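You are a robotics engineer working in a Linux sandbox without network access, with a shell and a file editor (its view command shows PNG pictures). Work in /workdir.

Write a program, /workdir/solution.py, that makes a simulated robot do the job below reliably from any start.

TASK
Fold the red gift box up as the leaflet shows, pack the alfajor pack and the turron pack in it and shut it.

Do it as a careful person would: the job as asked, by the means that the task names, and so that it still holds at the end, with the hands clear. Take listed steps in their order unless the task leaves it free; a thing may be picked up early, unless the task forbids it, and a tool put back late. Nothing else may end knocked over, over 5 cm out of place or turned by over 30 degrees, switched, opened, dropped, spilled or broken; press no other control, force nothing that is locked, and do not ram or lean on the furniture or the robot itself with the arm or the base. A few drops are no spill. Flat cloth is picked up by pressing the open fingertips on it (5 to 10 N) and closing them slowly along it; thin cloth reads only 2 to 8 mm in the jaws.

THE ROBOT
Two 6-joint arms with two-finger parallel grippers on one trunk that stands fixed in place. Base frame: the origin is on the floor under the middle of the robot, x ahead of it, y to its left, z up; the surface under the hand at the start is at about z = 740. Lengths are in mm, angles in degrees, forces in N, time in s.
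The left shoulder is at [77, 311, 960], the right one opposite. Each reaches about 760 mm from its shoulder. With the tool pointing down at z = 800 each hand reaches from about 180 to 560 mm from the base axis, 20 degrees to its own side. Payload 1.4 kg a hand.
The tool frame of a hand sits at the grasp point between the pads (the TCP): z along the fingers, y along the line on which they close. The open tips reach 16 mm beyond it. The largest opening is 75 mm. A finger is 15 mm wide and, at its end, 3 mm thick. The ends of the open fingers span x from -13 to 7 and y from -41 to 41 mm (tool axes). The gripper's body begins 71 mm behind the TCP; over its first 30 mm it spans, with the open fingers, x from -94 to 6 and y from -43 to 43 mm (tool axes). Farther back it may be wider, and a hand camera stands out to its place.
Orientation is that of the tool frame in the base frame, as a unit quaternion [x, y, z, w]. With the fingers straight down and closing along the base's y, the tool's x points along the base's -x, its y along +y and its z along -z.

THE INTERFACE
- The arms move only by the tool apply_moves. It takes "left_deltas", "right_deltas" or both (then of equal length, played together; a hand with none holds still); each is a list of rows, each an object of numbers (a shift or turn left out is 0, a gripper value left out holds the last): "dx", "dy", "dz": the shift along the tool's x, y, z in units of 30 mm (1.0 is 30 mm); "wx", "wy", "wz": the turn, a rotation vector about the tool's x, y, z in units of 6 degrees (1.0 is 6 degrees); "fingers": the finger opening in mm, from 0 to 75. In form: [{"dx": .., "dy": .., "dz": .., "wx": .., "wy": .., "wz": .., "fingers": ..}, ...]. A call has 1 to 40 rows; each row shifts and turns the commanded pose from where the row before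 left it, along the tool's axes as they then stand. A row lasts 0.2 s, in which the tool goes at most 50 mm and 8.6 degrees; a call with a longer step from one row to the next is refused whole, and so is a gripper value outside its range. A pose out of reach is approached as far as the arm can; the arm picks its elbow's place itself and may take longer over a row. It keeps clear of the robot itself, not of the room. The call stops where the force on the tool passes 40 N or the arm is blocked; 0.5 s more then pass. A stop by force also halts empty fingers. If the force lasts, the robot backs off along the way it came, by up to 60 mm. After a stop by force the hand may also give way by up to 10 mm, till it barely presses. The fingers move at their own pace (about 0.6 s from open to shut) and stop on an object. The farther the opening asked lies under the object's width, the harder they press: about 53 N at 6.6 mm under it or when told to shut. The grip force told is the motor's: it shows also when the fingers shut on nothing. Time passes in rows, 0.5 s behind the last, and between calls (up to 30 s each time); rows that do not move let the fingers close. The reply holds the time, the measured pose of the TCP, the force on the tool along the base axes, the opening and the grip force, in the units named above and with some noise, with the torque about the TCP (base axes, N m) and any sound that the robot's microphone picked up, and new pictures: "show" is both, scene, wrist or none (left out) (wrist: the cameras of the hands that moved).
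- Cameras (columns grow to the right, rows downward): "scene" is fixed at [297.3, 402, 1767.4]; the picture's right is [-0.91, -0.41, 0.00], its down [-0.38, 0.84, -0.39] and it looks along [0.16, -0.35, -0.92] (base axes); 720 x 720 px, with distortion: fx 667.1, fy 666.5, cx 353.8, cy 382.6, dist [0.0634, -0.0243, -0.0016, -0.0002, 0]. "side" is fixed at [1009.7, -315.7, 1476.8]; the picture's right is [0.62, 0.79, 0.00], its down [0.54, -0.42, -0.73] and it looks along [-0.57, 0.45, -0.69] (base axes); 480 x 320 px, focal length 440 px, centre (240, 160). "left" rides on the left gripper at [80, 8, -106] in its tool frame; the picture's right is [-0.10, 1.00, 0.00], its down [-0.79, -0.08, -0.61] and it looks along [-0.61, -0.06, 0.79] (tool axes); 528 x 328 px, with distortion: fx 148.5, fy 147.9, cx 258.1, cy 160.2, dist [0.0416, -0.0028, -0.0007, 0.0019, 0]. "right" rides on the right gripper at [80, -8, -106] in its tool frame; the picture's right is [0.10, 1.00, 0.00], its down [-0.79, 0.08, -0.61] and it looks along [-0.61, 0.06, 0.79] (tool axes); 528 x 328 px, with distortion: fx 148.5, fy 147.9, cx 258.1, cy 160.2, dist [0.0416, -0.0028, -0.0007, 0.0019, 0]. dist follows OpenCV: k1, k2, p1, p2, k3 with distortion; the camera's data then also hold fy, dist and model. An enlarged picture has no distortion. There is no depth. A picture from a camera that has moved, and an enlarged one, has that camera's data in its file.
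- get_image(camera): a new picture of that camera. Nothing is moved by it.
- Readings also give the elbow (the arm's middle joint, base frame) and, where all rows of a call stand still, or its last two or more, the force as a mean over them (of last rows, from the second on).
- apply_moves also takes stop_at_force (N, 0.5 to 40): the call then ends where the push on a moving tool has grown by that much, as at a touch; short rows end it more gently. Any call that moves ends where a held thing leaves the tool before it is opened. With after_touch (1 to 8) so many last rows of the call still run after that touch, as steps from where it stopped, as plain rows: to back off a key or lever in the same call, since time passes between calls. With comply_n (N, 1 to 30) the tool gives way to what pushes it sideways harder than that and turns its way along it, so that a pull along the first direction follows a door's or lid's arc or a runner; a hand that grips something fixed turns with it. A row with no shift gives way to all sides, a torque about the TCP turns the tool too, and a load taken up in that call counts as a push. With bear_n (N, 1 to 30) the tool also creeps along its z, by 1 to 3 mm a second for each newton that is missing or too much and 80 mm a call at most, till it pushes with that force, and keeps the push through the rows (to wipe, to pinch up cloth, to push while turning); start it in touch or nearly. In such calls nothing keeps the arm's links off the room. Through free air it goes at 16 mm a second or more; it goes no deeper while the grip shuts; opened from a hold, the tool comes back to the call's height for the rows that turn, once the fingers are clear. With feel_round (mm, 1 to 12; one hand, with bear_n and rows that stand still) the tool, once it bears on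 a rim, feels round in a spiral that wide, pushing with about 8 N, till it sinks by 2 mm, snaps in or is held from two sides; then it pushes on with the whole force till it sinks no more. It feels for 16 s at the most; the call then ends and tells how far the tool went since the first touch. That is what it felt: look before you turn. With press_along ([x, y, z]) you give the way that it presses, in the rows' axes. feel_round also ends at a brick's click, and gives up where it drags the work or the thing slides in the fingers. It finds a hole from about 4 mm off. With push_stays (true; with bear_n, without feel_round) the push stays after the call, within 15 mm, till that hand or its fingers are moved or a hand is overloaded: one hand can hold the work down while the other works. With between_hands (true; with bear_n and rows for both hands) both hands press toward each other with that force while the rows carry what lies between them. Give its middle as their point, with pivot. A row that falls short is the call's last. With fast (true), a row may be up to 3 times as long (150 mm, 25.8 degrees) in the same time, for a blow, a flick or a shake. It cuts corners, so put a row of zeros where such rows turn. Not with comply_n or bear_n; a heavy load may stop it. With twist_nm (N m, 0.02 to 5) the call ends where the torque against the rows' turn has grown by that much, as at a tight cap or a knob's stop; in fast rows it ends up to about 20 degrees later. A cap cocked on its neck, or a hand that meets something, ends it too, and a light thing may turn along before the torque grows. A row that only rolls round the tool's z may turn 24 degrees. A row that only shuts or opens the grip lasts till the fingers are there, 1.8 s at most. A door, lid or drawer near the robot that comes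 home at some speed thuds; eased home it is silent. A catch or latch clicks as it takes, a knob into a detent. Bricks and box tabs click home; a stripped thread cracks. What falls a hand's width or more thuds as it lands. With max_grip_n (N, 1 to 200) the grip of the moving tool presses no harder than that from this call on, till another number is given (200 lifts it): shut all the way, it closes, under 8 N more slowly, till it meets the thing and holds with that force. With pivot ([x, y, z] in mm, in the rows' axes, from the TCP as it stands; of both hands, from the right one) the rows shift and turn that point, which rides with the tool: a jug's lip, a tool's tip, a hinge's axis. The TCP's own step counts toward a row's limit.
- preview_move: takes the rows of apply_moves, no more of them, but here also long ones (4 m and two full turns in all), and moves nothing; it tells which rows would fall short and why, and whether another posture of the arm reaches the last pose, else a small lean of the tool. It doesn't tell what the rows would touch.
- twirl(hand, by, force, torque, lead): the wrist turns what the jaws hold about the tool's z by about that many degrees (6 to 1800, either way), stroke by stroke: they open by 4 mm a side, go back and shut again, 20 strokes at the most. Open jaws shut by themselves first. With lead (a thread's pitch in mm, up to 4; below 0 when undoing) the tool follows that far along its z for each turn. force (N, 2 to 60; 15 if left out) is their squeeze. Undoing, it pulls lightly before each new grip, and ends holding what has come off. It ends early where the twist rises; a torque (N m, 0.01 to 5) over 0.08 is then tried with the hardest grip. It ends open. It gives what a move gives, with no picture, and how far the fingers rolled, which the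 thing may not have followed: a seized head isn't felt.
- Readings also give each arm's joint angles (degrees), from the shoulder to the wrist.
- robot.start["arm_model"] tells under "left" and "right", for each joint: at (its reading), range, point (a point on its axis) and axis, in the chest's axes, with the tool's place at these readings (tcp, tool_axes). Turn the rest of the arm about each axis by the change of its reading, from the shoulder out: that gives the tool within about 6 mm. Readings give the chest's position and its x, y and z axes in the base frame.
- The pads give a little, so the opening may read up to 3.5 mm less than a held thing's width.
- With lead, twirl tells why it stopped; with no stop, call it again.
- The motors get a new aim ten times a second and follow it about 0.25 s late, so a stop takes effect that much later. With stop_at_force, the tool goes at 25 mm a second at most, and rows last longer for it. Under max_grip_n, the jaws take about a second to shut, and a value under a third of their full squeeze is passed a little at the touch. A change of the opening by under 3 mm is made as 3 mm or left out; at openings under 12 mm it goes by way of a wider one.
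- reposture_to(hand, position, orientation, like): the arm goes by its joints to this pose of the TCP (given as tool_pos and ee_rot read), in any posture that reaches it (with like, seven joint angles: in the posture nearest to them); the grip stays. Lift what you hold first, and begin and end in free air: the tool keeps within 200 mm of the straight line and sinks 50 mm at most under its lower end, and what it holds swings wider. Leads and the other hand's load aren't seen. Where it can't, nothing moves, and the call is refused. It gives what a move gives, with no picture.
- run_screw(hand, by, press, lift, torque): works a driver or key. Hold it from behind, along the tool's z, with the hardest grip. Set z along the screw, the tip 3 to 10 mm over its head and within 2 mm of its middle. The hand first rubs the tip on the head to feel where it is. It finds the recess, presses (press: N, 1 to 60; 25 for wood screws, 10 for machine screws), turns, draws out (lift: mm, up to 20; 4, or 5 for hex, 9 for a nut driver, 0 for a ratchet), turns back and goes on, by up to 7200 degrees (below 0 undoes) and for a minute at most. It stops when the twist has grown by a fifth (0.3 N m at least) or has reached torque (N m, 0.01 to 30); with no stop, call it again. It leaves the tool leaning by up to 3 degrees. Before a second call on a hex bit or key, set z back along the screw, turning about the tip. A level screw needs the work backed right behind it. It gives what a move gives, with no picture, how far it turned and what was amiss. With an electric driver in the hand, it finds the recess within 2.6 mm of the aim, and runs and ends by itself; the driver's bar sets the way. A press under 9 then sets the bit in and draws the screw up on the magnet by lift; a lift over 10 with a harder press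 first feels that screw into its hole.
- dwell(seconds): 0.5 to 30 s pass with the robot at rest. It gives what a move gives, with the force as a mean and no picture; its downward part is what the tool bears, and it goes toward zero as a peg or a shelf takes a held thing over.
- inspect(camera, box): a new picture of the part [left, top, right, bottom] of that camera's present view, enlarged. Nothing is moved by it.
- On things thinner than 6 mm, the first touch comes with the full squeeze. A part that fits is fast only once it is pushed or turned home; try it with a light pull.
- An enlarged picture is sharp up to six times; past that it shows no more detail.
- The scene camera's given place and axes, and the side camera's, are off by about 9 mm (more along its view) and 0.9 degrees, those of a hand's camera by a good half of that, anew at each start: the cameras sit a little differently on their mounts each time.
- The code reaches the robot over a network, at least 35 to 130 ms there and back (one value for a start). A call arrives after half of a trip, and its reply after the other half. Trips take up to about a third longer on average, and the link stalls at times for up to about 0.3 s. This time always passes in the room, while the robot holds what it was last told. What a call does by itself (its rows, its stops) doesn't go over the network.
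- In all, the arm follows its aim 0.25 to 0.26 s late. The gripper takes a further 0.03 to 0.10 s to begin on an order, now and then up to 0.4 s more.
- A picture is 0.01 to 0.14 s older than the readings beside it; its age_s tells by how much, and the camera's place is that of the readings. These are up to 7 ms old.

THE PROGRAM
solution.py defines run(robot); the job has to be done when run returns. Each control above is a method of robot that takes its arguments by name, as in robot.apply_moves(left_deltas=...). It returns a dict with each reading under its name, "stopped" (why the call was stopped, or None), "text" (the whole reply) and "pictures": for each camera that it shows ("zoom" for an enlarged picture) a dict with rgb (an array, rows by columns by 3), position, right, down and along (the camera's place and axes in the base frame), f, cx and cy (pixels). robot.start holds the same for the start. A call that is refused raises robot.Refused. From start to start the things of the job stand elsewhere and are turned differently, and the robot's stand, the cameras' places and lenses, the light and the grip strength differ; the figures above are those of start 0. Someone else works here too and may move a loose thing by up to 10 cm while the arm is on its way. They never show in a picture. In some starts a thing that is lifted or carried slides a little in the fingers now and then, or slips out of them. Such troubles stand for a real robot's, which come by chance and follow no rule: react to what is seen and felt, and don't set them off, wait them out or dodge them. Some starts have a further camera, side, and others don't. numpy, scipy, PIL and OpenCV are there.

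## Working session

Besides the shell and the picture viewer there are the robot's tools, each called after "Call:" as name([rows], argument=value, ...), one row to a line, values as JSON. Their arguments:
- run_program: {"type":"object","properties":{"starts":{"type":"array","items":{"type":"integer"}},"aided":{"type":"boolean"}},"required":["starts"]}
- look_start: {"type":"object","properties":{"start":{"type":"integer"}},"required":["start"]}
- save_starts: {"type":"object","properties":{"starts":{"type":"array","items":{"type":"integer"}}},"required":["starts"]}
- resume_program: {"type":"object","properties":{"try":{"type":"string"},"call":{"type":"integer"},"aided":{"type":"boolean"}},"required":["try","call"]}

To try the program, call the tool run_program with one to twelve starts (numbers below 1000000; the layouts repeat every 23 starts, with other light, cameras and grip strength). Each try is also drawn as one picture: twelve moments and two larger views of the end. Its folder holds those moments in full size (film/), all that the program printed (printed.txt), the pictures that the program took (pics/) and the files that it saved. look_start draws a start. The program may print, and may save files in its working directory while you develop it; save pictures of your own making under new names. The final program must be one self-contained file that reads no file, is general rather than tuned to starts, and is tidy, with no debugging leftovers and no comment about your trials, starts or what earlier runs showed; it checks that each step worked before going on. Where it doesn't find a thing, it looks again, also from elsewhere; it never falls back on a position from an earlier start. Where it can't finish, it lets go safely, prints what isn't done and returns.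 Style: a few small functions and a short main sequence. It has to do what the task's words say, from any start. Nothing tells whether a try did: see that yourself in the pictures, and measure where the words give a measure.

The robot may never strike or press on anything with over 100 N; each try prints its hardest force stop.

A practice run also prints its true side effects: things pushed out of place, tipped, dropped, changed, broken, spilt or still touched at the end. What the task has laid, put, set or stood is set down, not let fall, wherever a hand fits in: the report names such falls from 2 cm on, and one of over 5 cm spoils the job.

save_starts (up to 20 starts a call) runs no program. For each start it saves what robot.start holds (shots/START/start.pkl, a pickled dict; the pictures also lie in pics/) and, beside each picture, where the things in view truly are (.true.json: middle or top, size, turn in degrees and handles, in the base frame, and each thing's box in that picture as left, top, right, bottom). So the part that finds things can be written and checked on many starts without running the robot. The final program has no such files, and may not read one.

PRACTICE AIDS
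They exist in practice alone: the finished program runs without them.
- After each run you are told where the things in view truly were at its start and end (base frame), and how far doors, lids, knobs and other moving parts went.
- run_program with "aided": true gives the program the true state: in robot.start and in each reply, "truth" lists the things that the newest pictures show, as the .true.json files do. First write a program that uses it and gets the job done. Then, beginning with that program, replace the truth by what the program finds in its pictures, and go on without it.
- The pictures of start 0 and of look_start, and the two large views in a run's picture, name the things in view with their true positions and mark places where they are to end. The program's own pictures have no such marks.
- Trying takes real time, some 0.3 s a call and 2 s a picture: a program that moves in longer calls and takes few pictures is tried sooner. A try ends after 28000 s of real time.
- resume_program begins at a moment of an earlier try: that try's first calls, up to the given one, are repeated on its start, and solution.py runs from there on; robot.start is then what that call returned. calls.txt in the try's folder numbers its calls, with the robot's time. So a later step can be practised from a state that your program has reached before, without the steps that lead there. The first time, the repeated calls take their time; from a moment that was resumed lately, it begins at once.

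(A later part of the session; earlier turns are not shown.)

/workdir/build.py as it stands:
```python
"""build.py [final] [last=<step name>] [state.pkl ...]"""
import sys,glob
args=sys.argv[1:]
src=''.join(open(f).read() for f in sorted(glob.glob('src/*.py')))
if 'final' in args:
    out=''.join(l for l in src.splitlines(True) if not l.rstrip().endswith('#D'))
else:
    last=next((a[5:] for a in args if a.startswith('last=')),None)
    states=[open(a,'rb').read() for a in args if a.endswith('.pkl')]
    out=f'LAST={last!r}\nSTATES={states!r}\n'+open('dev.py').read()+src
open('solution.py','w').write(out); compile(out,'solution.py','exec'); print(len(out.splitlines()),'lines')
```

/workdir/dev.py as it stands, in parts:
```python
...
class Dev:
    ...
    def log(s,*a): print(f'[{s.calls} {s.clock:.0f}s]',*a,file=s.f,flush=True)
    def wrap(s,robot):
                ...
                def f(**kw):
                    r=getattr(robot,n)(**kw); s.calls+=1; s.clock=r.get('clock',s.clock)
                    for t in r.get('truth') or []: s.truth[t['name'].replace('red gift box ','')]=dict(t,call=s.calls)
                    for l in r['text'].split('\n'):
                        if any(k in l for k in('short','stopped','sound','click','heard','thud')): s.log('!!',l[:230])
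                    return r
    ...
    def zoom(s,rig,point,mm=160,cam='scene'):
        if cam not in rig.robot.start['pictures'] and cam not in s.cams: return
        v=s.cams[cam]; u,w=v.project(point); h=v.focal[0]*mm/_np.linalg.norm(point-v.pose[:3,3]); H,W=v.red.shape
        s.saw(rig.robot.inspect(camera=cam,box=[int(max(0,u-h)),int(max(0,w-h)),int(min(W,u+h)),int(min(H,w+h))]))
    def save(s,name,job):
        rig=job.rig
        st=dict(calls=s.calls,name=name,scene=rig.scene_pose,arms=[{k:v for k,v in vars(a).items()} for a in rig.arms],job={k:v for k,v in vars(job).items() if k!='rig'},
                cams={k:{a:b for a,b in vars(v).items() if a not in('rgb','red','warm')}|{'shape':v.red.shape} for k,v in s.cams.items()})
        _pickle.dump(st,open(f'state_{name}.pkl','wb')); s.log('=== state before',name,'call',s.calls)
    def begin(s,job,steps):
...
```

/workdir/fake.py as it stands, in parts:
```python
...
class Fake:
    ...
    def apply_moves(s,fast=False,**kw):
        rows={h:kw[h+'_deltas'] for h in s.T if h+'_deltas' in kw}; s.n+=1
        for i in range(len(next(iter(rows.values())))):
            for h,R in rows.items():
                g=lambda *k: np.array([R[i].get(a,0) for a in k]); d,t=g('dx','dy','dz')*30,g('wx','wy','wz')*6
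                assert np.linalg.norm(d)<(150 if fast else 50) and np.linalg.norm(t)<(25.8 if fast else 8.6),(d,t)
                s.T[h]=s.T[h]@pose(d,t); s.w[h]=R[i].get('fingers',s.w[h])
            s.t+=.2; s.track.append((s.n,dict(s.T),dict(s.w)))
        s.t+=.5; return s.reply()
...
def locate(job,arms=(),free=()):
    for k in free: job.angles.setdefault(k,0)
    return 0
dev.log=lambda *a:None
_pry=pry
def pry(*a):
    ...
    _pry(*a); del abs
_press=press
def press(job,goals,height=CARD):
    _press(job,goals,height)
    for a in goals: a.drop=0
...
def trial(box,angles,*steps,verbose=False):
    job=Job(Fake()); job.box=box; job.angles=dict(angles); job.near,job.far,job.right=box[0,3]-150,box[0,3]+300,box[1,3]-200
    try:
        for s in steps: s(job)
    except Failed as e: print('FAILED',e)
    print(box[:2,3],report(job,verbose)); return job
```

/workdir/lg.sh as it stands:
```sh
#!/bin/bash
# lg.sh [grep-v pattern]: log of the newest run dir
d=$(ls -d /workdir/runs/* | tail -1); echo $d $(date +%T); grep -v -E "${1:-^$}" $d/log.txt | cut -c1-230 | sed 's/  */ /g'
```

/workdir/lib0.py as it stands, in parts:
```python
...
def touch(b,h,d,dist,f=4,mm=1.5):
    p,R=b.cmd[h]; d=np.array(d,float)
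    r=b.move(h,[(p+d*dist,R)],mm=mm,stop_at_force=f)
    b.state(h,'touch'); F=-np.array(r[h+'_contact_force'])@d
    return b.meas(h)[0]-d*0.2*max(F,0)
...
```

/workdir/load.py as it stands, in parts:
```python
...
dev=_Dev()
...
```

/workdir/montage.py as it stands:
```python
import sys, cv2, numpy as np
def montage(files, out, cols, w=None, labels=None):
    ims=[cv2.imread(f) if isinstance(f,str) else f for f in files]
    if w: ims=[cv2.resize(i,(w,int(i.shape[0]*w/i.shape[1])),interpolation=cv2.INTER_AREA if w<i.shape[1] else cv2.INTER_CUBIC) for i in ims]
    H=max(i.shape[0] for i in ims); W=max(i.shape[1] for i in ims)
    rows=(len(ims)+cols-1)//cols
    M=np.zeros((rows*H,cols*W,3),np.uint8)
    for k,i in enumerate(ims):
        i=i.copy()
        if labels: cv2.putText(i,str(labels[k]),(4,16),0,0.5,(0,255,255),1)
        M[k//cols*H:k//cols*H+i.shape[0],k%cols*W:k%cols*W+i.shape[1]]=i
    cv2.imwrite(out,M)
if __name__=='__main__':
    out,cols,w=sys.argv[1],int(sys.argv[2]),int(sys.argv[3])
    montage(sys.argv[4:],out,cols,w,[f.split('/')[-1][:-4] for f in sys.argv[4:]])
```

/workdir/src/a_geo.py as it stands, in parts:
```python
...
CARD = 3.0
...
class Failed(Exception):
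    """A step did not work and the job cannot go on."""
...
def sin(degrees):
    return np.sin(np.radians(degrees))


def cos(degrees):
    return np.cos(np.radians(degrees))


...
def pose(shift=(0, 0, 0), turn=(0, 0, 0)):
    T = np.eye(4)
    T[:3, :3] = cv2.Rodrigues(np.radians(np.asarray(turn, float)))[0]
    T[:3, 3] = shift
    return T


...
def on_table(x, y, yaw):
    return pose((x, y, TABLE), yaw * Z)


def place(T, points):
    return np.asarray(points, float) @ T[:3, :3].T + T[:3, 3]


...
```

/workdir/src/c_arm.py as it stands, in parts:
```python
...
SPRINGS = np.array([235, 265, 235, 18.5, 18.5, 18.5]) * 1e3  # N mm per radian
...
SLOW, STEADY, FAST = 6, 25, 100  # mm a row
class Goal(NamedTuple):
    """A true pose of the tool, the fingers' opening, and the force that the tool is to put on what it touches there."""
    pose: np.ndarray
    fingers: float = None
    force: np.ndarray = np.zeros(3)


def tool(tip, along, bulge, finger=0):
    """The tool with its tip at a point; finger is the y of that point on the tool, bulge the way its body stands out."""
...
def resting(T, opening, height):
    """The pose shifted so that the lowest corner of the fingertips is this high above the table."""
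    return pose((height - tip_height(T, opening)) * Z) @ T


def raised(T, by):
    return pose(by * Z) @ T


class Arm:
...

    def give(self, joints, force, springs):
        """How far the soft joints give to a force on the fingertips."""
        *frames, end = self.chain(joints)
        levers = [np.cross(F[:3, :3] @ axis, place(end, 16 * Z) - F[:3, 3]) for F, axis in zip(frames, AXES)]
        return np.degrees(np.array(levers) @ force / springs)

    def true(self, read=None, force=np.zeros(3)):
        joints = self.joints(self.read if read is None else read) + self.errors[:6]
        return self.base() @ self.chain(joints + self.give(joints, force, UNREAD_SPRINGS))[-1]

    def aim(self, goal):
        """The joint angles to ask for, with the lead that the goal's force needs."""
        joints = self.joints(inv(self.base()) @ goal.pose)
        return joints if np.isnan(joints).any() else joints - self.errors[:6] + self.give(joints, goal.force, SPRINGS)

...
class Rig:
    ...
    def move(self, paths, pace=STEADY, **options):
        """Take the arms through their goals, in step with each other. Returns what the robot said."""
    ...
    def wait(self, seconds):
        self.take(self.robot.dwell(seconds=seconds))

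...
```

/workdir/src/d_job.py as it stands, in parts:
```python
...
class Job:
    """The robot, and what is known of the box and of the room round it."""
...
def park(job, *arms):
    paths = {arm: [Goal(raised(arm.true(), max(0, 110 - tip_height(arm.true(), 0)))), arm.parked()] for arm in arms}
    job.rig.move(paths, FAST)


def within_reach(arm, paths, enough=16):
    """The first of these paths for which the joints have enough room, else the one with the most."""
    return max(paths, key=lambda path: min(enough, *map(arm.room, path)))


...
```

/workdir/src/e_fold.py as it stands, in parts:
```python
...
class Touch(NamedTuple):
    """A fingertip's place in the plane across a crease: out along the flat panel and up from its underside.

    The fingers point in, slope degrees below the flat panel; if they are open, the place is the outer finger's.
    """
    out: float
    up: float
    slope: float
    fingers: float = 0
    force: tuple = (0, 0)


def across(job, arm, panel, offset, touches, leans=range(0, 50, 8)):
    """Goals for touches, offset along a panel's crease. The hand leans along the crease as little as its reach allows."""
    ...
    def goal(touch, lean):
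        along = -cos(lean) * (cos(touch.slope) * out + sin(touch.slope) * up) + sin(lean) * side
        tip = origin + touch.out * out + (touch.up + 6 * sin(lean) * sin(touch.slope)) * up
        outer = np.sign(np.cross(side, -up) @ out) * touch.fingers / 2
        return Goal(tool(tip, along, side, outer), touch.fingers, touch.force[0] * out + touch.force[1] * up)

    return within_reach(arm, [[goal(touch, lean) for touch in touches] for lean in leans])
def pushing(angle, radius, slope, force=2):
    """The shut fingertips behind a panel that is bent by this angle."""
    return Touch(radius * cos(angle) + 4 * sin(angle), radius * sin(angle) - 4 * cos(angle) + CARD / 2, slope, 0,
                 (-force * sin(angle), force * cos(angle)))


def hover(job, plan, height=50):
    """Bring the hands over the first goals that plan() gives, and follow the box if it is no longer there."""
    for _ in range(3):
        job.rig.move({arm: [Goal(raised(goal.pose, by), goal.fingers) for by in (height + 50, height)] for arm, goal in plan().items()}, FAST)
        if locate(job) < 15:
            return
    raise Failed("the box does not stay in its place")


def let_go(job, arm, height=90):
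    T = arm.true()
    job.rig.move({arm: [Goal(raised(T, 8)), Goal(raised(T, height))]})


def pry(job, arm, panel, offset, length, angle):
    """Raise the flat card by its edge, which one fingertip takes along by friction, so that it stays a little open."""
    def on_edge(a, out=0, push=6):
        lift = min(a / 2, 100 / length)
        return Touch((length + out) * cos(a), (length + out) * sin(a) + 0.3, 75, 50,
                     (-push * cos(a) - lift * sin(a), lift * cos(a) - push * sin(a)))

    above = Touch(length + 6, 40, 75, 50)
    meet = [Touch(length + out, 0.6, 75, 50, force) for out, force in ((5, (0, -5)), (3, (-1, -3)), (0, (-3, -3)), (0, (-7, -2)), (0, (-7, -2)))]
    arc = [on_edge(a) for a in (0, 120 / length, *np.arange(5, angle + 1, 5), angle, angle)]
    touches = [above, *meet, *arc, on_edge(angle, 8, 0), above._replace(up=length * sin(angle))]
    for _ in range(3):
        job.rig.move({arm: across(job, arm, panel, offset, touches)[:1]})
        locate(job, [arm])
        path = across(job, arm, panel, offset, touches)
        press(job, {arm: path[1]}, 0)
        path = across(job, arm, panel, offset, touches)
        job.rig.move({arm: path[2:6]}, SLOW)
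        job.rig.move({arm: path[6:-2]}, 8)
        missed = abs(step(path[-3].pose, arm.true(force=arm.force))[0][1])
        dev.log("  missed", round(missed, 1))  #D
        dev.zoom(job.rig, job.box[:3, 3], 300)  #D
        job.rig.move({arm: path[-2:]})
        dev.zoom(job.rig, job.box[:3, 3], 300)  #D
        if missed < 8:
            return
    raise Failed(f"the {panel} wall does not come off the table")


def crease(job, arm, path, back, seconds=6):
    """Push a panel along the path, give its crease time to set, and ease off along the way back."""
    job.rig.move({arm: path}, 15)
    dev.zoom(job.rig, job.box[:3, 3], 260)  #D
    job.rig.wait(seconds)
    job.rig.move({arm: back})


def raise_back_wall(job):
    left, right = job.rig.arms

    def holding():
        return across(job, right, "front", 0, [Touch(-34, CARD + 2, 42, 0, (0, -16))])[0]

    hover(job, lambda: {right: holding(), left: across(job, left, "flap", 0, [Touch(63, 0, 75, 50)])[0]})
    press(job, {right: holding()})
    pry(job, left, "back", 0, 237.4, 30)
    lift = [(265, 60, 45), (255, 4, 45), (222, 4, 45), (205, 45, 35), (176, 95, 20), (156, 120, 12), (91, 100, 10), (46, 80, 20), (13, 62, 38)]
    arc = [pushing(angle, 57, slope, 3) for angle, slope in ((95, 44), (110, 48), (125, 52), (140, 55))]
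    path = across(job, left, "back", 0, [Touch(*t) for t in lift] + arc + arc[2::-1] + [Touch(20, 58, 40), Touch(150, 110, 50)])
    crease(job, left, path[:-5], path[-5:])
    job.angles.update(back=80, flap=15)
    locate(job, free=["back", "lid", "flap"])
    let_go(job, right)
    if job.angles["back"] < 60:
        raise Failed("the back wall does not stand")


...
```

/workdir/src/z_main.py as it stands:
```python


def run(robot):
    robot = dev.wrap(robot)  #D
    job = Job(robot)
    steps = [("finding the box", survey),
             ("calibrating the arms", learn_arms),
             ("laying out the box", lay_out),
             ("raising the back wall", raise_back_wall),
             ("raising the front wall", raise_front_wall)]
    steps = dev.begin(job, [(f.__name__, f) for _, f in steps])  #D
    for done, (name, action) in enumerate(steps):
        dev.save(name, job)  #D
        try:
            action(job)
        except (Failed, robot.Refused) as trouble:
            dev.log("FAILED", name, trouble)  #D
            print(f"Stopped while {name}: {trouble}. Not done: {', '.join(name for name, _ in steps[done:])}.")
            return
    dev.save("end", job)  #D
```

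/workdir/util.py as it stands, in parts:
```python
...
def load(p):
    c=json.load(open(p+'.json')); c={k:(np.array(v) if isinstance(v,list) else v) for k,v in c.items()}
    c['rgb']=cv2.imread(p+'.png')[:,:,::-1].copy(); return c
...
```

View /workdir/start0/pics/000_scene.png

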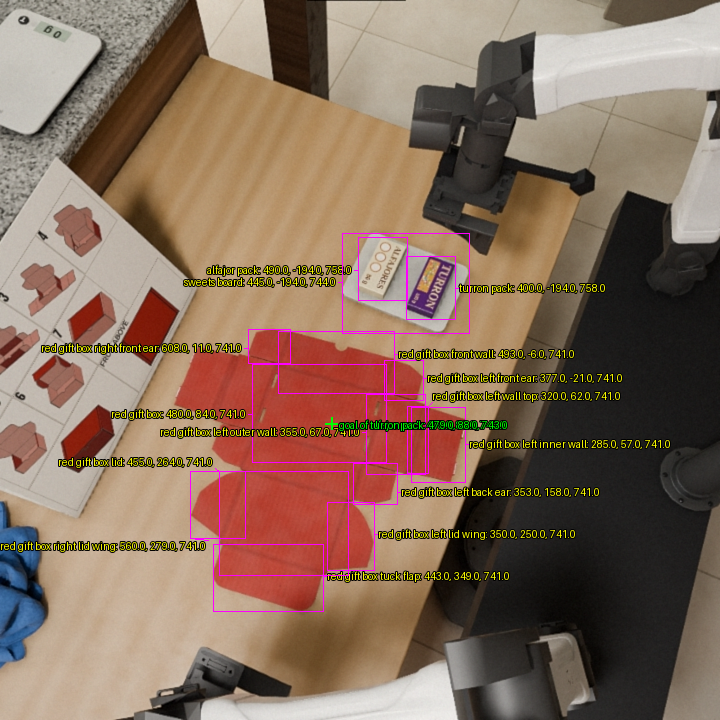

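```bash
cd /workdir
python3 - <<'E'
import re
p='src/c_arm.py'; s=open(p).read()
s=s.replace('''    """A true pose of the tool, the fingers' opening, and the force that the tool is to put on what it touches there."""
    pose: np.ndarray
    fingers: float = None
    force: np.ndarray = np.zeros(3)
''','''    """A true pose of the tool, the fingers' opening, and the force that the tips are to put on something at this y of the tool."""
    pose: np.ndarray
    fingers: float = None
    force: np.ndarray = np.zeros(3)
    finger: float = 0
''')
s=s.replace("def give(self, joints, force, springs):","def give(self, joints, force, springs, finger=0):")
s=s.replace("place(end, 16 * Z) - F[:3, 3])","place(end, (0, finger, 16)) - F[:3, 3])")
s=s.replace("self.give(joints, goal.force, SPRINGS)","self.give(joints, goal.force, SPRINGS, goal.finger)")
open(p,'w').write(s)
p='src/e_fold.py'; s=open(p).read()
s=s.replace('''    The fingers point in, slope degrees below the flat panel; if they are open, the place is the outer finger's.
    """
    out: float
    up: float
    slope: float
    fingers: float = 0
    force: tuple = (0, 0)
''','''    The fingers point in, slope degrees below the flat panel; aside is how far that fingertip lies outside the tool's axis.
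    """
    out: float
    up: float
    slope: float
    force: tuple = (0, 0)
    fingers: float = 0
    aside: float = 0
''')
s=s.replace('''        outer = np.sign(np.cross(side, -up) @ out) * touch.fingers / 2
        return Goal(tool(tip, along, side, outer), touch.fingers, touch.force[0] * out + touch.force[1] * up)
''','''        finger = np.sign(np.cross(side, -up) @ out) * touch.aside
        return Goal(tool(tip, along, side, finger), touch.fingers, touch.force[0] * out + touch.force[1] * up, finger)
''')
s=s.replace("CARD / 2, slope, 0,\n","CARD / 2, slope,\n")
i=s.index("def pry("); j=s.index("def crease(")
s=s[:i]+'''def pinch_up(job, arm, panel, offset, length, angle=55, grip=7):
    """Bend a flat panel open with one hand: a fingertip bears down by the crease, the other grips the edge, and the hand tilts."""
    width, shove = length + 4, 5

    def at_edge(out, up=0.2, force=(0, 0)):
        return Touch(length + out, up, 85, force, width, width / 2)

    def at_crease(tilt, press, squeeze):
        span = length + 6.5 * cos(tilt) - 2.5
        return Touch(-6.5 - shove, CARD, 86.5 + tilt, (0, -press), width + squeeze, -span / 2 - 2.5)

    meet = [at_edge(6, 30), at_edge(6, force=(0, -4)), at_edge(5, force=(-1, -2)), at_edge(-shove, force=(-2, -2))]
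    bear = [at_crease(0, 4, 0), at_crease(0, 18, 0)] + [at_crease(0, 18, -14)] * 3
    tilt = [at_crease(a, 18, -14) for a in (2, 4, 7, *np.linspace(10, angle, 10))]
    leave = [at_crease(angle, 0, -14), at_crease(angle, 0, 6), at_crease(angle, 0, 6), at_crease(angle, 0, 6)._replace(up=20)]
    for _ in range(3):
        hover(job, lambda: {arm: across(job, arm, panel, offset, meet + tilt)[0]}, 0)
        locate(job, [arm])
        press(job, {arm: across(job, arm, panel, offset, meet + tilt)[1]}, 0)
        path = across(job, arm, panel, offset, meet + bear + tilt + leave)
        job.rig.move({arm: path[2:6]}, SLOW, max_grip_n=grip)  #D
        job.rig.move({arm: path[6:9]}, SLOW, max_grip_n=grip)  #D
        job.rig.move({arm: path[9:13]}, SLOW, max_grip_n=grip)  #D
        dev.zoom(job.rig, arm.true()[:3, 3], 90, "side")  #D
        job.rig.move({arm: path[13:-4]}, SLOW, max_grip_n=grip)
        held = arm.opening > width - 10
        dev.zoom(job.rig, arm.true()[:3, 3], 90, "side")  #D
        dev.zoom(job.rig, arm.true()[:3, 3], 120)  #D
        job.rig.wait(2)
        job.rig.move({arm: path[-4:] + [Goal(raised(path[0].pose, 50))]}, max_grip_n=200)
        if held:
            job.angles[panel] = 25
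            return
    raise Failed(f"the {panel} does not come off the table")


'''+s[j:]
i=s.index("def raise_back_wall(")
s=s[:i]+'''def loosen_ends(job):
    """Bend the front wall and the tuck flap off the table, so that a finger gets under them."""
    pinch_up(job, job.rig.right, "front", -25, 65)
    park(job, job.rig.right)
    pinch_up(job, job.rig.left, "flap", 0, 57.4)
    locate(job, [job.rig.left], ["flap"])


def raise_back_wall(job):
    left, right = job.rig.arms

    def holding():
        return across(job, right, "front", 0, [Touch(-34, CARD + 2, 46, (0, -16))])[0]

    hover(job, lambda: {right: holding(), left: across(job, left, "back", 0, [Touch(255, 4, 45)])[0]})
    press(job, {right: holding()})
    lift = [(255, 5, 45), (218, 5, 45), (205, 45, 35), (176, 95, 20), (156, 120, 12), (91, 100, 10), (46, 80, 20), (13, 62, 38)]
    arc = [pushing(angle, 57, slope, 3) for angle, slope in ((95, 44), (110, 48), (125, 52), (140, 55))]
    path = across(job, left, "back", 0, [Touch(*t) for t in lift] + arc + arc[2::-1] + [Touch(20, 58, 40), Touch(150, 110, 50)])
    for a, b in ((0, 2), (2, 4), (4, 6), (6, 8)):  #D
        job.rig.move({left: path[a:b]}, 15)  #D
        dev.zoom(job.rig, job.box[:3, 3] + 80 * Y, 260)  #D
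    path = path[8:]  #D
    crease(job, left, path[:-5], path[-5:])
    job.angles.update(back=80)
    locate(job, free=["back", "lid", "flap"])
    let_go(job, right)
    if job.angles["back"] < 60:
        raise Failed("the back wall does not stand")


def raise_front_wall(job):
    left, right = job.rig.arms

    def holding():
        return Goal(resting(job.box @ tool((-25, 25, 0), (sin(35), 0, -cos(35)), X), 0, CARD), 0, -14 * Z)

    job.rig.move({left: [Goal(job.box @ tool(tip, X - Z, X)) for tip in ((30, 230, 260), (30, 0, 260))]}, FAST)
    job.rig.move({left: [Goal(raised(holding().pose, 30))], right: across(job, right, "front", -25, [Touch(80, 60, 48)])}, FAST)
    press(job, {left: holding()})
    arc = [pushing(angle, 52, 48, 1 + angle / 60) for angle in range(20, 141, 15)]
    path = across(job, right, "front", -25, [Touch(80, 35, 48), Touch(77, 5, 48), Touch(54, 5, 48)] + arc + arc[-3:2:-2] + [Touch(60, 70, 48)])
    crease(job, right, path[:-4], path[-4:])
    job.angles["front"] = 82
    locate(job, free=["front"])
    if job.angles["front"] < 65:
        raise Failed("the front wall does not stand")
'''
open(p,'w').write(s)
p='src/z_main.py'; s=open(p).read()
s=s.replace('''             ("raising the back wall"''','''             ("loosening the ends", loosen_ends),
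             ("raising the back wall"''')
open(p,'w').write(s)
s=open('fake.py').read()
i=s.index('_pry=pry'); j=s.index('_press=press')
s=s[:i]+s[j:]
s=s.replace("s.w[h]=R[i].get('fingers',s.w[h])","s.w[h]=R[i].get('fingers',s.w[h]) if kw.get('max_grip_n',200)>20 else s.w[h]")
open('fake.py','w').write(s)
import pickle
st=pickle.load(open('runs/021_start6/state_raise_back_wall.pkl','rb')); st['name']='loosen_ends'; pickle.dump(st,open('runs/021_start6/state_loosen_ends.pkl','wb')); print(st['job'], st['cams'].keys())
E
cat t11.py load.py; cat > t11.py <<'E'
exec(open('fake.py').read())
for x,y in((400,90),(450,90),(400,180),(450,180)):
    trial(on_table(x,y,10),{},loosen_ends,raise_back_wall,raise_front_wall,verbose=(x,y)==(1400,90))
E
python3 t11.py
```

```text
{'box': array([[ 9.94819060e-01, -1.01661387e-01,  0.00000000e+00,
         3.96233538e+02],
       [ 1.01661387e-01,  9.94819060e-01,  0.00000000e+00,
         9.21585995e+01],
       [ 0.00000000e+00,  0.00000000e+00,  1.00000000e+00,
         7.40000000e+02],
       [ 0.00000000e+00,  0.00000000e+00,  0.00000000e+00,
         1.00000000e+00]]), 'angles': {}, 'near': np.float64(260.0), 'far': np.float64(764.0), 'right': np.float64(-256.0)} dict_keys(['scene', 'side'])
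exec(open('fake.py').read())
for x,y in((400,90),(400,185),(450,90),(450,185)): trial(on_table(x,y,10),{},raise_back_wall,raise_front_wall,verbose=0)
import glob,pickle,json,time
_src=''.join(open(f).read() for f in sorted(glob.glob('/workdir/src/*.py')))
class _Dev:
    def log(s,*a): print(*a)
    def __getattr__(s,n): return lambda *a,**k: None
dev=_Dev()
exec(_src)
np.set_printoptions(precision=1,suppress=True,linewidth=220)
from montage import montage
def loadpic(p):
    c=json.load(open(p+'.json')); c['rgb']=cv2.imread(p+'.png')[:,:,::-1].copy(); return c
[400.  90.] room,wristx,gripx,wristgap,gripgap,bodyz [  9.1 258.9 149.6 209.2  23.2   5.5] at [23  9  9 33 33 20] t=80
[450.  90.] room,wristx,gripx,wristgap,gripgap,bodyz [ 10.5 258.9 149.6 209.3  23.1   2.7] at [23  1  1 33 33 20] t=80
FAILED the right hand cannot reach [393.  80. 839.]Traceback (most recent call last):
  File "/workdir/t11.py", line 3, in <module>
    trial(on_table(x,y,10),{},loosen_ends,raise_back_wall,raise_front_wall,verbose=(x,y)==(1400,90))
    ~~~~~^^^^^^^^^^^^^^^^^^^^^^^^^^^^^^^^^^^^^^^^^^^^^^^^^^^^^^^^^^^^^^^^^^^^^^^^^^^^^^^^^^^^^^^^^^^
  File "<string>", line 67, in trial
  File "<string>", line 61, in report
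    return umr_minimum(a, axis, None, out, keepdims, initial, where)
ValueError: zero-size array to reduction operation minimum which has no identity
```

```bash
cd /workdir; python3 - <<'E'
p='src/e_fold.py'; s=open(p).read()
s=s.replace('''    pinch_up(job, job.rig.right, "front", -25, 65)
    park(job, job.rig.right)
''','''    park(job, job.rig.right)
    pinch_up(job, job.rig.left, "front", -25, 65)
''')
open(p,'w').write(s)
E
python3 t11.py; python3 build.py runs/021_start6/state_loosen_ends.pkl
```

```text
[400.  90.] room,wristx,gripx,wristgap,gripgap,bodyz [  9.1 258.9 149.6 209.2  23.2   5.5] at [23  1  1 33 33 20] t=78
[450.  90.] room,wristx,gripx,wristgap,gripgap,bodyz [ 10.5 258.9 149.6 209.3  23.1   2.7] at [23  1  1 33 33 20] t=78
[400. 180.] room,wristx,gripx,wristgap,gripgap,bodyz [  6.3 243.3 149.6 209.5  22.9  -1.2] at [18 21  1 33 33 20] t=78
[450. 180.] room,wristx,gripx,wristgap,gripgap,bodyz [  2.6 258.9 149.6 198.5  21.2  -2.3] at [18  1  1 33 33 20] t=79
869 lines
```

Call:
resume_program(try="021_start6", call=52, aided=true)

```text
start 6: the program ran to its end; ended at 137 s after 46 calls; force stops 0; side effects: none; picture: runs/024_start6/film.png
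truly, at the start (base frame, mm): red gift box middle [442.0, 113.0, 741.0], turned -122.0 degrees; alfajor pack middle [537.0, -306.0, 758.0], turned 93.0 degrees; red gift box inside top [445.0, 111.0, 743.0], turned -122.0 degrees; turron pack middle [447.0, -311.0, 758.0], turned 93.0 degrees; red gift box left front ear middle [427.0, 260.0, 741.0], turned to -0.0 degrees (shut 90.0, open 0.0); sweets board middle [492.0, -308.0, 744.0], turned 93.0 degrees; red gift box front wall middle [365.0, 161.0, 741.0], turned to 0.0 degrees (shut 90.0, open 0.0); red gift box left inner wall middle [546.0, 281.0, 741.0], turned to 0.0 degrees (shut 90.0, open 0.0); red gift box left wall top middle [528.0, 251.0, 741.0], turned to 0.0 degrees (shut 90.0, open 0.0); red gift box left outer wall middle [509.0, 220.0, 741.0], turned to -0.0 degrees (shut 90.0, open 0.0)
truly, at the end (base frame, mm): red gift box middle [399.0, 115.0, 742.0], turned 7.0 degrees; alfajor pack middle [537.0, -306.0, 758.0], turned 93.0 degrees; red gift box inside top [399.0, 119.0, 743.0], turned 7.0 degrees; turron pack middle [447.0, -311.0, 758.0], turned 93.0 degrees; red gift box tuck flap middle [365.0, 378.0, 755.0], turned to 27.4 degrees (shut 90.0, open 0.0); red gift box lid middle [376.0, 295.0, 742.0], turned to -0.0 degrees (shut 90.0, open 0.0); red gift box right lid wing middle [481.0, 310.0, 742.0], turned to 0.3 degrees (shut 90.0, open 0.0); red gift box left lid wing middle [270.0, 282.0, 742.0], turned to 0.3 degrees (shut 90.0, open 0.0); red gift box back wall middle [387.0, 206.0, 742.0], turned to -0.0 degrees (shut 90.0, open 0.0); red gift box right back ear middle [503.0, 220.0, 742.0], turned to 0.2 degrees (shut 90.0, open 0.0); red gift box left back ear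 middle [272.0, 190.0, 742.0], turned to 0.3 degrees (shut 90.0, open 0.0); red gift box right outer wall middle [524.0, 132.0, 742.0], turned to 0.0 degrees (shut 90.0, open 0.0); red gift box left outer wall middle [274.0, 99.0, 742.0], turned to -0.0 degrees (shut 90.0, open 0.0); red gift box right wall top middle [560.0, 137.0, 742.0], turned to -0.1 degrees (shut 90.0, open 0.0); red gift box left wall top middle [239.0, 94.0, 742.0], turned to -0.1 degrees (shut 90.0, open 0.0); red gift box right inner wall middle [595.0, 141.0, 742.0], turned to 0.2 degrees (shut 90.0, open 0.0)
truly, parts that move: red gift box left front ear turns from 90 (shut) to 0 (open) degrees: -0 at the start, -0 to 0.2 on the way, 0.2 at the end; red gift box front wall turns from 90 (shut) to 0 (open) degrees: 0 at the start, 0 to 59.7 on the way, 30.3 at the end; red gift box left inner wall turns from 90 (shut) to 0 (open) degrees: 0 at the start, -0.1 to 0 on the way, -0.1 at the end; red gift box left wall top turns from 90 (shut) to 0 (open) degrees: 0 at the start, -0.1 to 0 on the way, -0.1 at the end; red gift box left outer wall turns from 90 (shut) to 0 (open) degrees: -0 at the start, -0 to 0.3 on the way, -0 at the end; red gift box right front ear turns from 90 (shut) to 0 (open) degrees: -0 at the start, -0 to -0 on the way, 0 at the end; red gift box tuck flap turns from 90 (shut) to 0 (open) degrees: -0 at the start, -0 to 54.4 on the way, 27.4 at the end; red gift box right outer wall turns from 90 (shut) to 0 (open) degrees: 0.1 at the start, 0 to 0.5 on the way, 0 at the end
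Stopped while loosen_ends: a move was cut short: stopped in row 2 (left hand): the held thing left the tool; the commanded pose is now the measured one. Not done: loosen_ends, raise_back_wall, raise_front_wall.
```

```bash
cd /workdir; ./lg.sh; ls runs/024_start6/pics | tail -30
```

```text
/workdir/runs/024_start6 21:08:59
[53 0s] === state before loosen_ends call 53
[54 68s] R tip [ 233.3 -479.9 964.1] off [ 3.3 0.1 -0.9] F [ 1.2 -1.4 -0.8] w 0.0
[55 70s] L tip [378.8 -1.6 775.1] off [-2.3 3.9 2.1] F [-1.2 2.2 -0.1] w 69.4
[56 70s] scene fit [396.1 92.5] 5.8 [211, 211] {}
[57 70s] scene fit [396.1 92.5] 5.8 [213, 213] {}
[58 70s] hand fit [393.2 92.5] 5.8 123 {}
[59 71s] L tip [378.4 -2.5 750.9] off [0.4 2.6 1.7] F [ 0.7 -0.8 0.5] w 69.4
[60 72s] L tip [377.1 -2.4 742.5] off [-0.9 2.7 -0.7] F [-0.3 0.4 3.8] w 69.4
[60 72s] drop left 0.9
[61 75s] L tip [377.9 -0.4 742.3] off [ 1. -6.4 1.5] F [ 0.2 -1.9 19.5] w 69.0
[62 81s] L tip [379.5 -1.7 743.4] off [ 2.6 -7.7 2.7] F [ 2.9 -1.8 21.5] w 64.6
[63 82s] L tip [380. -0.7 748.6] off [ 3.2 -7. 1.4] F [ 2.1 -2.3 20.1] w 64.3
[64 82s] truth ([403.0, 105.0, 741.0], 8.0, 0) {'front wall': 9.7}
[65 86s] L tip [375.9 21. 766.5] off [ 0.5 0.3 -4.3] F [ 1.7 -2.1 9.8] w 55.4
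[66 86s] truth ([402.0, 111.0, 742.0], 8.0, 0) {'front wall': 4.8}
[67 86s] truth ([402.0, 111.0, 742.0], 8.0, 0) {'front wall': 4.8}
[69 93s] L tip [376.8 -3.7 823.7] off [-1.1 1.5 0.7] F [ 1.4 -1.1 0.4] w 74.8
[70 94s] L tip [376.4 -2.6 773.5] off [-1.6 2.5 0.5] F [-0.4 0.9 -0.2] w 69.0
[71 94s] truth ([402.0, 113.0, 742.0], 8.0, 0) {'front wall': 4.9}
[71 94s] scene fit [394.8 102.3] 5.3 [199, 199] {}
[72 94s] truth ([402.0, 113.0, 742.0], 8.0, 0) {'front wall': 4.9}
[72 94s] scene fit [394.8 102.3] 5.3 [200, 199] {}
[73 94s] truth ([402.0, 113.0, 742.0], 8.0, 0) {'front wall': 4.9}
[73 94s] hand fit [394.6 101.5] 5.8 113 {}
[74 96s] L tip [376.9 4.1 750.3] off [-2.4 0.3 1.1] F [ 0.5 0.7 -0.8] w 69.0
[75 97s] L tip [378.3 4.6 743.1] off [-1. 0.8 -0.1] F [ 1. -0.8 2.9] w 69.0
[75 97s] drop left 0.6
[76 99s] L tip [379.1 7.5 742.7] off [ 1. -7.5 2. ] F [ 1.2 -2.5 19.7] w 68.7
[77 105s] L tip [379.2 8.1 742.8] off [ 1. -6.8 2. ] F [ 1.8 -1.9 20.7] w 63.9
[78 107s] L tip [379.6 8.9 748.7] off [ 1.4 -6.3 1.5] F [ 2. -1.7 18.6] w 63.6
[79 107s] truth ([401.0, 114.0, 742.0], 8.0, 0) {'front wall': 15.4}
[80 111s] L tip [375.9 26.8 770.7] off [-0.7 -2.8 -0.2] F [ 1.7 -2.8 12.5] w 59.8
[81 111s] truth ([401.0, 117.0, 741.0], 8.0, 0) {'front wall': 59.7}
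[82 111s] truth ([401.0, 117.0, 741.0], 8.0, 0) {'front wall': 59.7}
[84 117s] L tip [377.1 5. 823.1] off [-2.2 1.2 0. ] F [-1.5 0.1 -0.2] w 75.1
[85 119s] L tip [368.3 374. 775.4] off [1. 2.1 2.7] F [-0.6 0.2 0.8] w 60.9
[86 119s] scene fit [394.2 109.3] 5.6 [258, 258] {}
[87 119s] scene fit [394.1 109.3] 5.6 [259, 259] {}
[88 119s] hand fit [394.5 111.3] 5.7 129 {}
[89 121s] L tip [366.5 382.6 750.3] off [-1.1 0.9 1.4] F [-0.6 -0.5 0.2] w 60.9
[90 122s] L tip [368.2 382.6 745.7] off [0.6 0.9 2.8] F [0.5 0. 9.1] w 60.9
[90 122s] drop left 3.6
[91 124s] L tip [368.5 376.9 741.3] off [-0.1 6.3 0.4] F [ 1.5 -0.3 18.2] w 60.9
[92 127s] L tip [368.6 377.7 741.3] off [-0.1 7.1 0.4] F [ 1. 1.3 18.9] w 55.8
[93 128s] L tip [369. 377.3 746.3] off [ 0.3 6.9 -0.5] F [ 1.5 1.9 16.7] w 55.8
[94 128s] truth ([401.0, 119.0, 742.0], 8.0, 0) {'tuck flap': 9.5}
[95 132s] L tip [367.2 363. 765.8] off [-2.8 5.6 -2.1] F [-1.4 4.3 10. ] w 55.1
[96 132s] truth ([400.0, 119.0, 742.0], 8.0, 0) {'tuck flap': 54.4}
[97 132s] truth ([400.0, 119.0, 742.0], 8.0, 0) {'tuck flap': 54.4}
[99 136s] !! stopped in row 2 (left hand): the held thing left the tool; the commanded pose is now the measured one
[99 136s] L tip [366.3 364.5 772.7] off [ -1.3 -17.3 -50. ] F [-1. 0. 0.1] w 44.9
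[99 136s] FAILED loosen_ends a move was cut short: stopped in row 2 (left hand): the held thing left the tool; the commanded pose is now the measured one
077_zoom.json
077_zoom.png
080_zoom.json
080_zoom.png
081_zoom.json
081_zoom.png
086_scene.json
086_scene.png
087_scene.json
087_scene.png
088_left.json
088_left.png
095_zoom.json
095_zoom.png
098_zoom.json
098_zoom.png
099_zoom.json
099_zoom.png
104_scene.json
104_scene.png
105_scene.json
105_scene.png
106_left.json
106_left.png
113_zoom.json
113_zoom.png
115_zoom.json
115_zoom.png
116_zoom.json
116_zoom.png
```

```bash
cd /workdir; python3 - <<'E'
p='src/e_fold.py'; s=open(p).read()
i=s.index("def hover("); j=s.index("def let_go(")
s=s[:i]+'''def hover(job, plan, height=50, eyes=()):
    """Bring the hands over the first goals that plan() gives, and follow the box if it is no longer there."""
    for _ in range(3):
        job.rig.move({arm: [Goal(raised(goal.pose, by), goal.fingers) for by in (height + 50, height)] for arm, goal in plan().items()}, FAST)
        if locate(job, eyes) < 15:
            return
    raise Failed("the box does not stay in its place")


'''+s[j:]
i=s.index("def pinch_up("); j=s.index("def crease(")
s=s[:i]+'''def pinch_up(job, panel, offset, length, angle=55):
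    """Bend a flat panel open with one hand: a fingertip bears down by the crease, the other grips the edge, and the hand tilts."""
    arm, width = job.rig.left, length + 10

    def astride(up, press=0, fingers=width):
        return Touch(length / 2 - 1, CARD / 2 + up, 87.5, (0, -press), fingers)

    def tilted(by, fingers=length - 12):
        return Touch(-7, CARD, 87.5 + by, (0, -20 - by / 10), fingers, -length / 2 - 1.2 - 3.5 * cos(by))

    touches = [astride(0, 8), astride(0, 18), astride(0, 18, length - 12), *map(tilted, (0, 2, 4, 7, *np.linspace(10, angle, 10))),
               tilted(angle, width), tilted(angle, width)._replace(up=25, force=(0, 0))]
    hover(job, lambda: {arm: across(job, arm, panel, offset, touches)[0]}, 30, [arm])
    press(job, {arm: across(job, arm, panel, offset, touches)[0]}, 0)
    path = across(job, arm, panel, offset, touches)
    job.rig.move({arm: path[1:3]}, SLOW, max_grip_n=7)  #D
    job.rig.move({arm: path[3:7]}, SLOW, max_grip_n=7)  #D
    path = path[6:]  #D
    job.rig.move({arm: path[1:-2]}, SLOW, max_grip_n=7)
    held = arm.opening > length - 7.5
    dev.zoom(job.rig, arm.true()[:3, 3], 120)  #D
    job.rig.move({arm: path[-2:]}, max_grip_n=200)
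    let_go(job, arm, 60)
    if not held:
        raise Failed(f"the {panel} slipped off the fingertip")
    job.angles[panel] = 26


'''+s[j:]
i=s.index("def loosen_ends("); j=s.index("def raise_back_wall(")
s=s[:i]+'''def loosen_front(job):
    park(job, job.rig.right)
    pinch_up(job, "front", -25, 65)


def loosen_flap(job):
    pinch_up(job, "flap", 0, 57.4)


'''+s[j:]
open(p,'w').write(s)
open('src/z_main.py','w').write('''

# ---------------------------------------------------------------- the job

def clear_hands(job):
    """Open the hands, draw them back along their fingers and park them."""
    rig = job.rig
    rig.move({arm: [Goal(arm.true(), min(75, arm.opening + 15))] for arm in rig.arms}, max_grip_n=200)
    for arm in rig.arms:
        rig.move({arm: within_reach(arm, [[Goal(arm.true() @ pose(-back * Z))] for back in (60, 30, 0)], 1)})
        park(job, arm)


def attempt(job, action, tries=3):
    """Do a step, and begin it anew if it goes wrong. Returns what went wrong last, if it never worked."""
    for _ in range(tries):
        try:
            return action(job)
        except (Failed, job.rig.robot.Refused) as trouble:
            dev.log("FAILED", action.__name__, trouble)  #D
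            reason = str(trouble)
            if action.__name__ not in dev.retry: return reason  #D
            clear_hands(job)
    return reason


def run(robot):
    robot = dev.wrap(robot)  #D
    job = Job(robot)
    steps = [("finding the box", survey),
             ("calibrating the arms", learn_arms),
             ("laying out the box", lay_out),
             ("loosening the front wall", loosen_front),
             ("loosening the tuck flap", loosen_flap),
             ("raising the back wall", raise_back_wall),
             ("raising the front wall", raise_front_wall)]
    steps = dev.begin(job, [(f.__name__, f) for _, f in steps])  #D
    for done, (name, action) in enumerate(steps):
        dev.save(name, job)  #D
        trouble = attempt(job, action)
        if trouble:
            print(f"Stopped while {name}: {trouble}. Not done: {', '.join(name for name, _ in steps[done:])}.")
            return
    dev.save("end", job)  #D
''')
s=open('dev.py').read()
s=s.replace("s.n=0\n","s.n=0; s.retry=RETRY\n",1)
open('dev.py','w').write(s)
s=open('build.py').read()
s=s.replace("    out=f'LAST=","    retry=next((a[6:] for a in args if a.startswith('retry=')),'loosen_front loosen_flap')\n    if retry=='all': retry=src\n    out=f'RETRY={retry!r}\\nLAST=")
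s=s.replace("if retry=='all': retry=src","if retry=='all': retry=' '.join(l[4:].split('(')[0] for l in src.splitlines() if l.startswith('def '))")
open('build.py','w').write(s)
import pickle
st=pickle.load(open('runs/021_start6/state_raise_back_wall.pkl','rb')); st['name']='loosen_front'; pickle.dump(st,open('runs/021_start6/state_loosen_front.pkl','wb'))
E
sed -i 's/loosen_ends/loosen_front,loosen_flap/' t11.py; python3 t11.py; python3 build.py runs/021_start6/state_loosen_front.pkl
```

```text
[400.  90.] room,wristx,gripx,wristgap,gripgap,bodyz [  9.1 258.9 149.6 209.2  23.2   5.5] at [23  1  1 33 33 20] t=68
[450.  90.] room,wristx,gripx,wristgap,gripgap,bodyz [ 10.5 258.9 149.6 209.3  23.1   2.7] at [23  1  1 33 33 20] t=68
[400. 180.] room,wristx,gripx,wristgap,gripgap,bodyz [  6.3 243.3 149.6 209.5  22.9  -1.2] at [18 21  1 33 33 20] t=67
[450. 180.] room,wristx,gripx,wristgap,gripgap,bodyz [  2.6 258.9 149.6 198.5  21.2  -2.3] at [18  1  1 33 33 20] t=67
886 lines
```

Call:
resume_program(try="021_start6", call=52, aided=true)

```text
start 6: the program ran to its end; ended at 160 s after 58 calls; force stops 0; side effects: none; picture: runs/025_start6/film.png
truly, at the start (base frame, mm): red gift box middle [442.0, 113.0, 741.0], turned -122.0 degrees; alfajor pack middle [537.0, -306.0, 758.0], turned 93.0 degrees; red gift box inside top [445.0, 111.0, 743.0], turned -122.0 degrees; turron pack middle [447.0, -311.0, 758.0], turned 93.0 degrees; red gift box left front ear middle [427.0, 260.0, 741.0], turned to -0.0 degrees (shut 90.0, open 0.0); sweets board middle [492.0, -308.0, 744.0], turned 93.0 degrees; red gift box front wall middle [365.0, 161.0, 741.0], turned to 0.0 degrees (shut 90.0, open 0.0); red gift box left inner wall middle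 [546.0, 281.0, 741.0], turned to 0.0 degrees (shut 90.0, open 0.0); red gift box left wall top middle [528.0, 251.0, 741.0], turned to 0.0 degrees (shut 90.0, open 0.0); red gift box left outer wall middle [509.0, 220.0, 741.0], turned to -0.0 degrees (shut 90.0, open 0.0)
truly, at the end (base frame, mm): red gift box middle [399.0, 113.0, 741.0], turned 7.0 degrees; alfajor pack middle [537.0, -306.0, 758.0], turned 93.0 degrees; red gift box inside top [399.0, 117.0, 743.0], turned 7.0 degrees; turron pack middle [447.0, -311.0, 758.0], turned 93.0 degrees; red gift box front wall middle [411.0, 26.0, 756.0], turned to 26.7 degrees (shut 90.0, open 0.0); red gift box lid middle [384.0, 226.0, 815.0], turned to 82.8 degrees (shut 90.0, open 0.0); red gift box tuck flap middle [386.0, 216.0, 901.0], turned to -2.6 degrees (shut 90.0, open 0.0); red gift box left front ear middle [295.0, 11.0, 756.0], turned to 0.1 degrees (shut 90.0, open 0.0); red gift box left lid wing middle [279.0, 213.0, 816.0], turned to -1.3 degrees (shut 90.0, open 0.0); red gift box right front ear middle [526.0, 42.0, 755.0], turned to 0.0 degrees (shut 90.0, open 0.0); red gift box right lid wing middle [490.0, 240.0, 816.0], turned to -1.3 degrees (shut 90.0, open 0.0); red gift box left outer wall middle [274.0, 96.0, 742.0], turned to 0.4 degrees (shut 90.0, open 0.0); red gift box back wall middle [387.0, 203.0, 750.0], turned to 14.7 degrees (shut 90.0, open 0.0); red gift box right outer wall middle [524.0, 129.0, 742.0], turned to 0.3 degrees (shut 90.0, open 0.0); red gift box left wall top middle [239.0, 92.0, 742.0], turned to -0.1 degrees (shut 90.0, open 0.0); red gift box left back ear middle [272.0, 186.0, 749.0], turned to 0.2 degrees (shut 90.0, open 0.0)
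truly, parts that move: red gift box left front ear turns from 90 (shut) to 0 (open) degrees: -0 at the start, -0 to 0.1 on the way, 0.1 at the end; red gift box front wall turns from 90 (shut) to 0 (open) degrees: 0 at the start, 0 to 71.9 on the way, 26.7 at the end; red gift box left inner wall turns from 90 (shut) to 0 (open) degrees: 0 at the start, -0.1 to 0 on the way, -0.1 at the end; red gift box left wall top turns from 90 (shut) to 0 (open) degrees: 0 at the start, -0.1 to 0 on the way, -0.1 at the end; red gift box left outer wall turns from 90 (shut) to 0 (open) degrees: -0 at the start, -0 to 0.7 on the way, 0.4 at the end; red gift box right front ear turns from 90 (shut) to 0 (open) degrees: -0 at the start, -0 to -0 on the way, 0 at the end; red gift box tuck flap turns from 90 (shut) to 0 (open) degrees: -0 at the start, -13.7 to 54.7 on the way, -2.6 at the end; red gift box right outer wall turns from 90 (shut) to 0 (open) degrees: 0.1 at the start, 0 to 0.7 on the way, 0.3 at the end
Stopped while raise_back_wall: the back wall does not stand. Not done: raise_back_wall, raise_front_wall.
```

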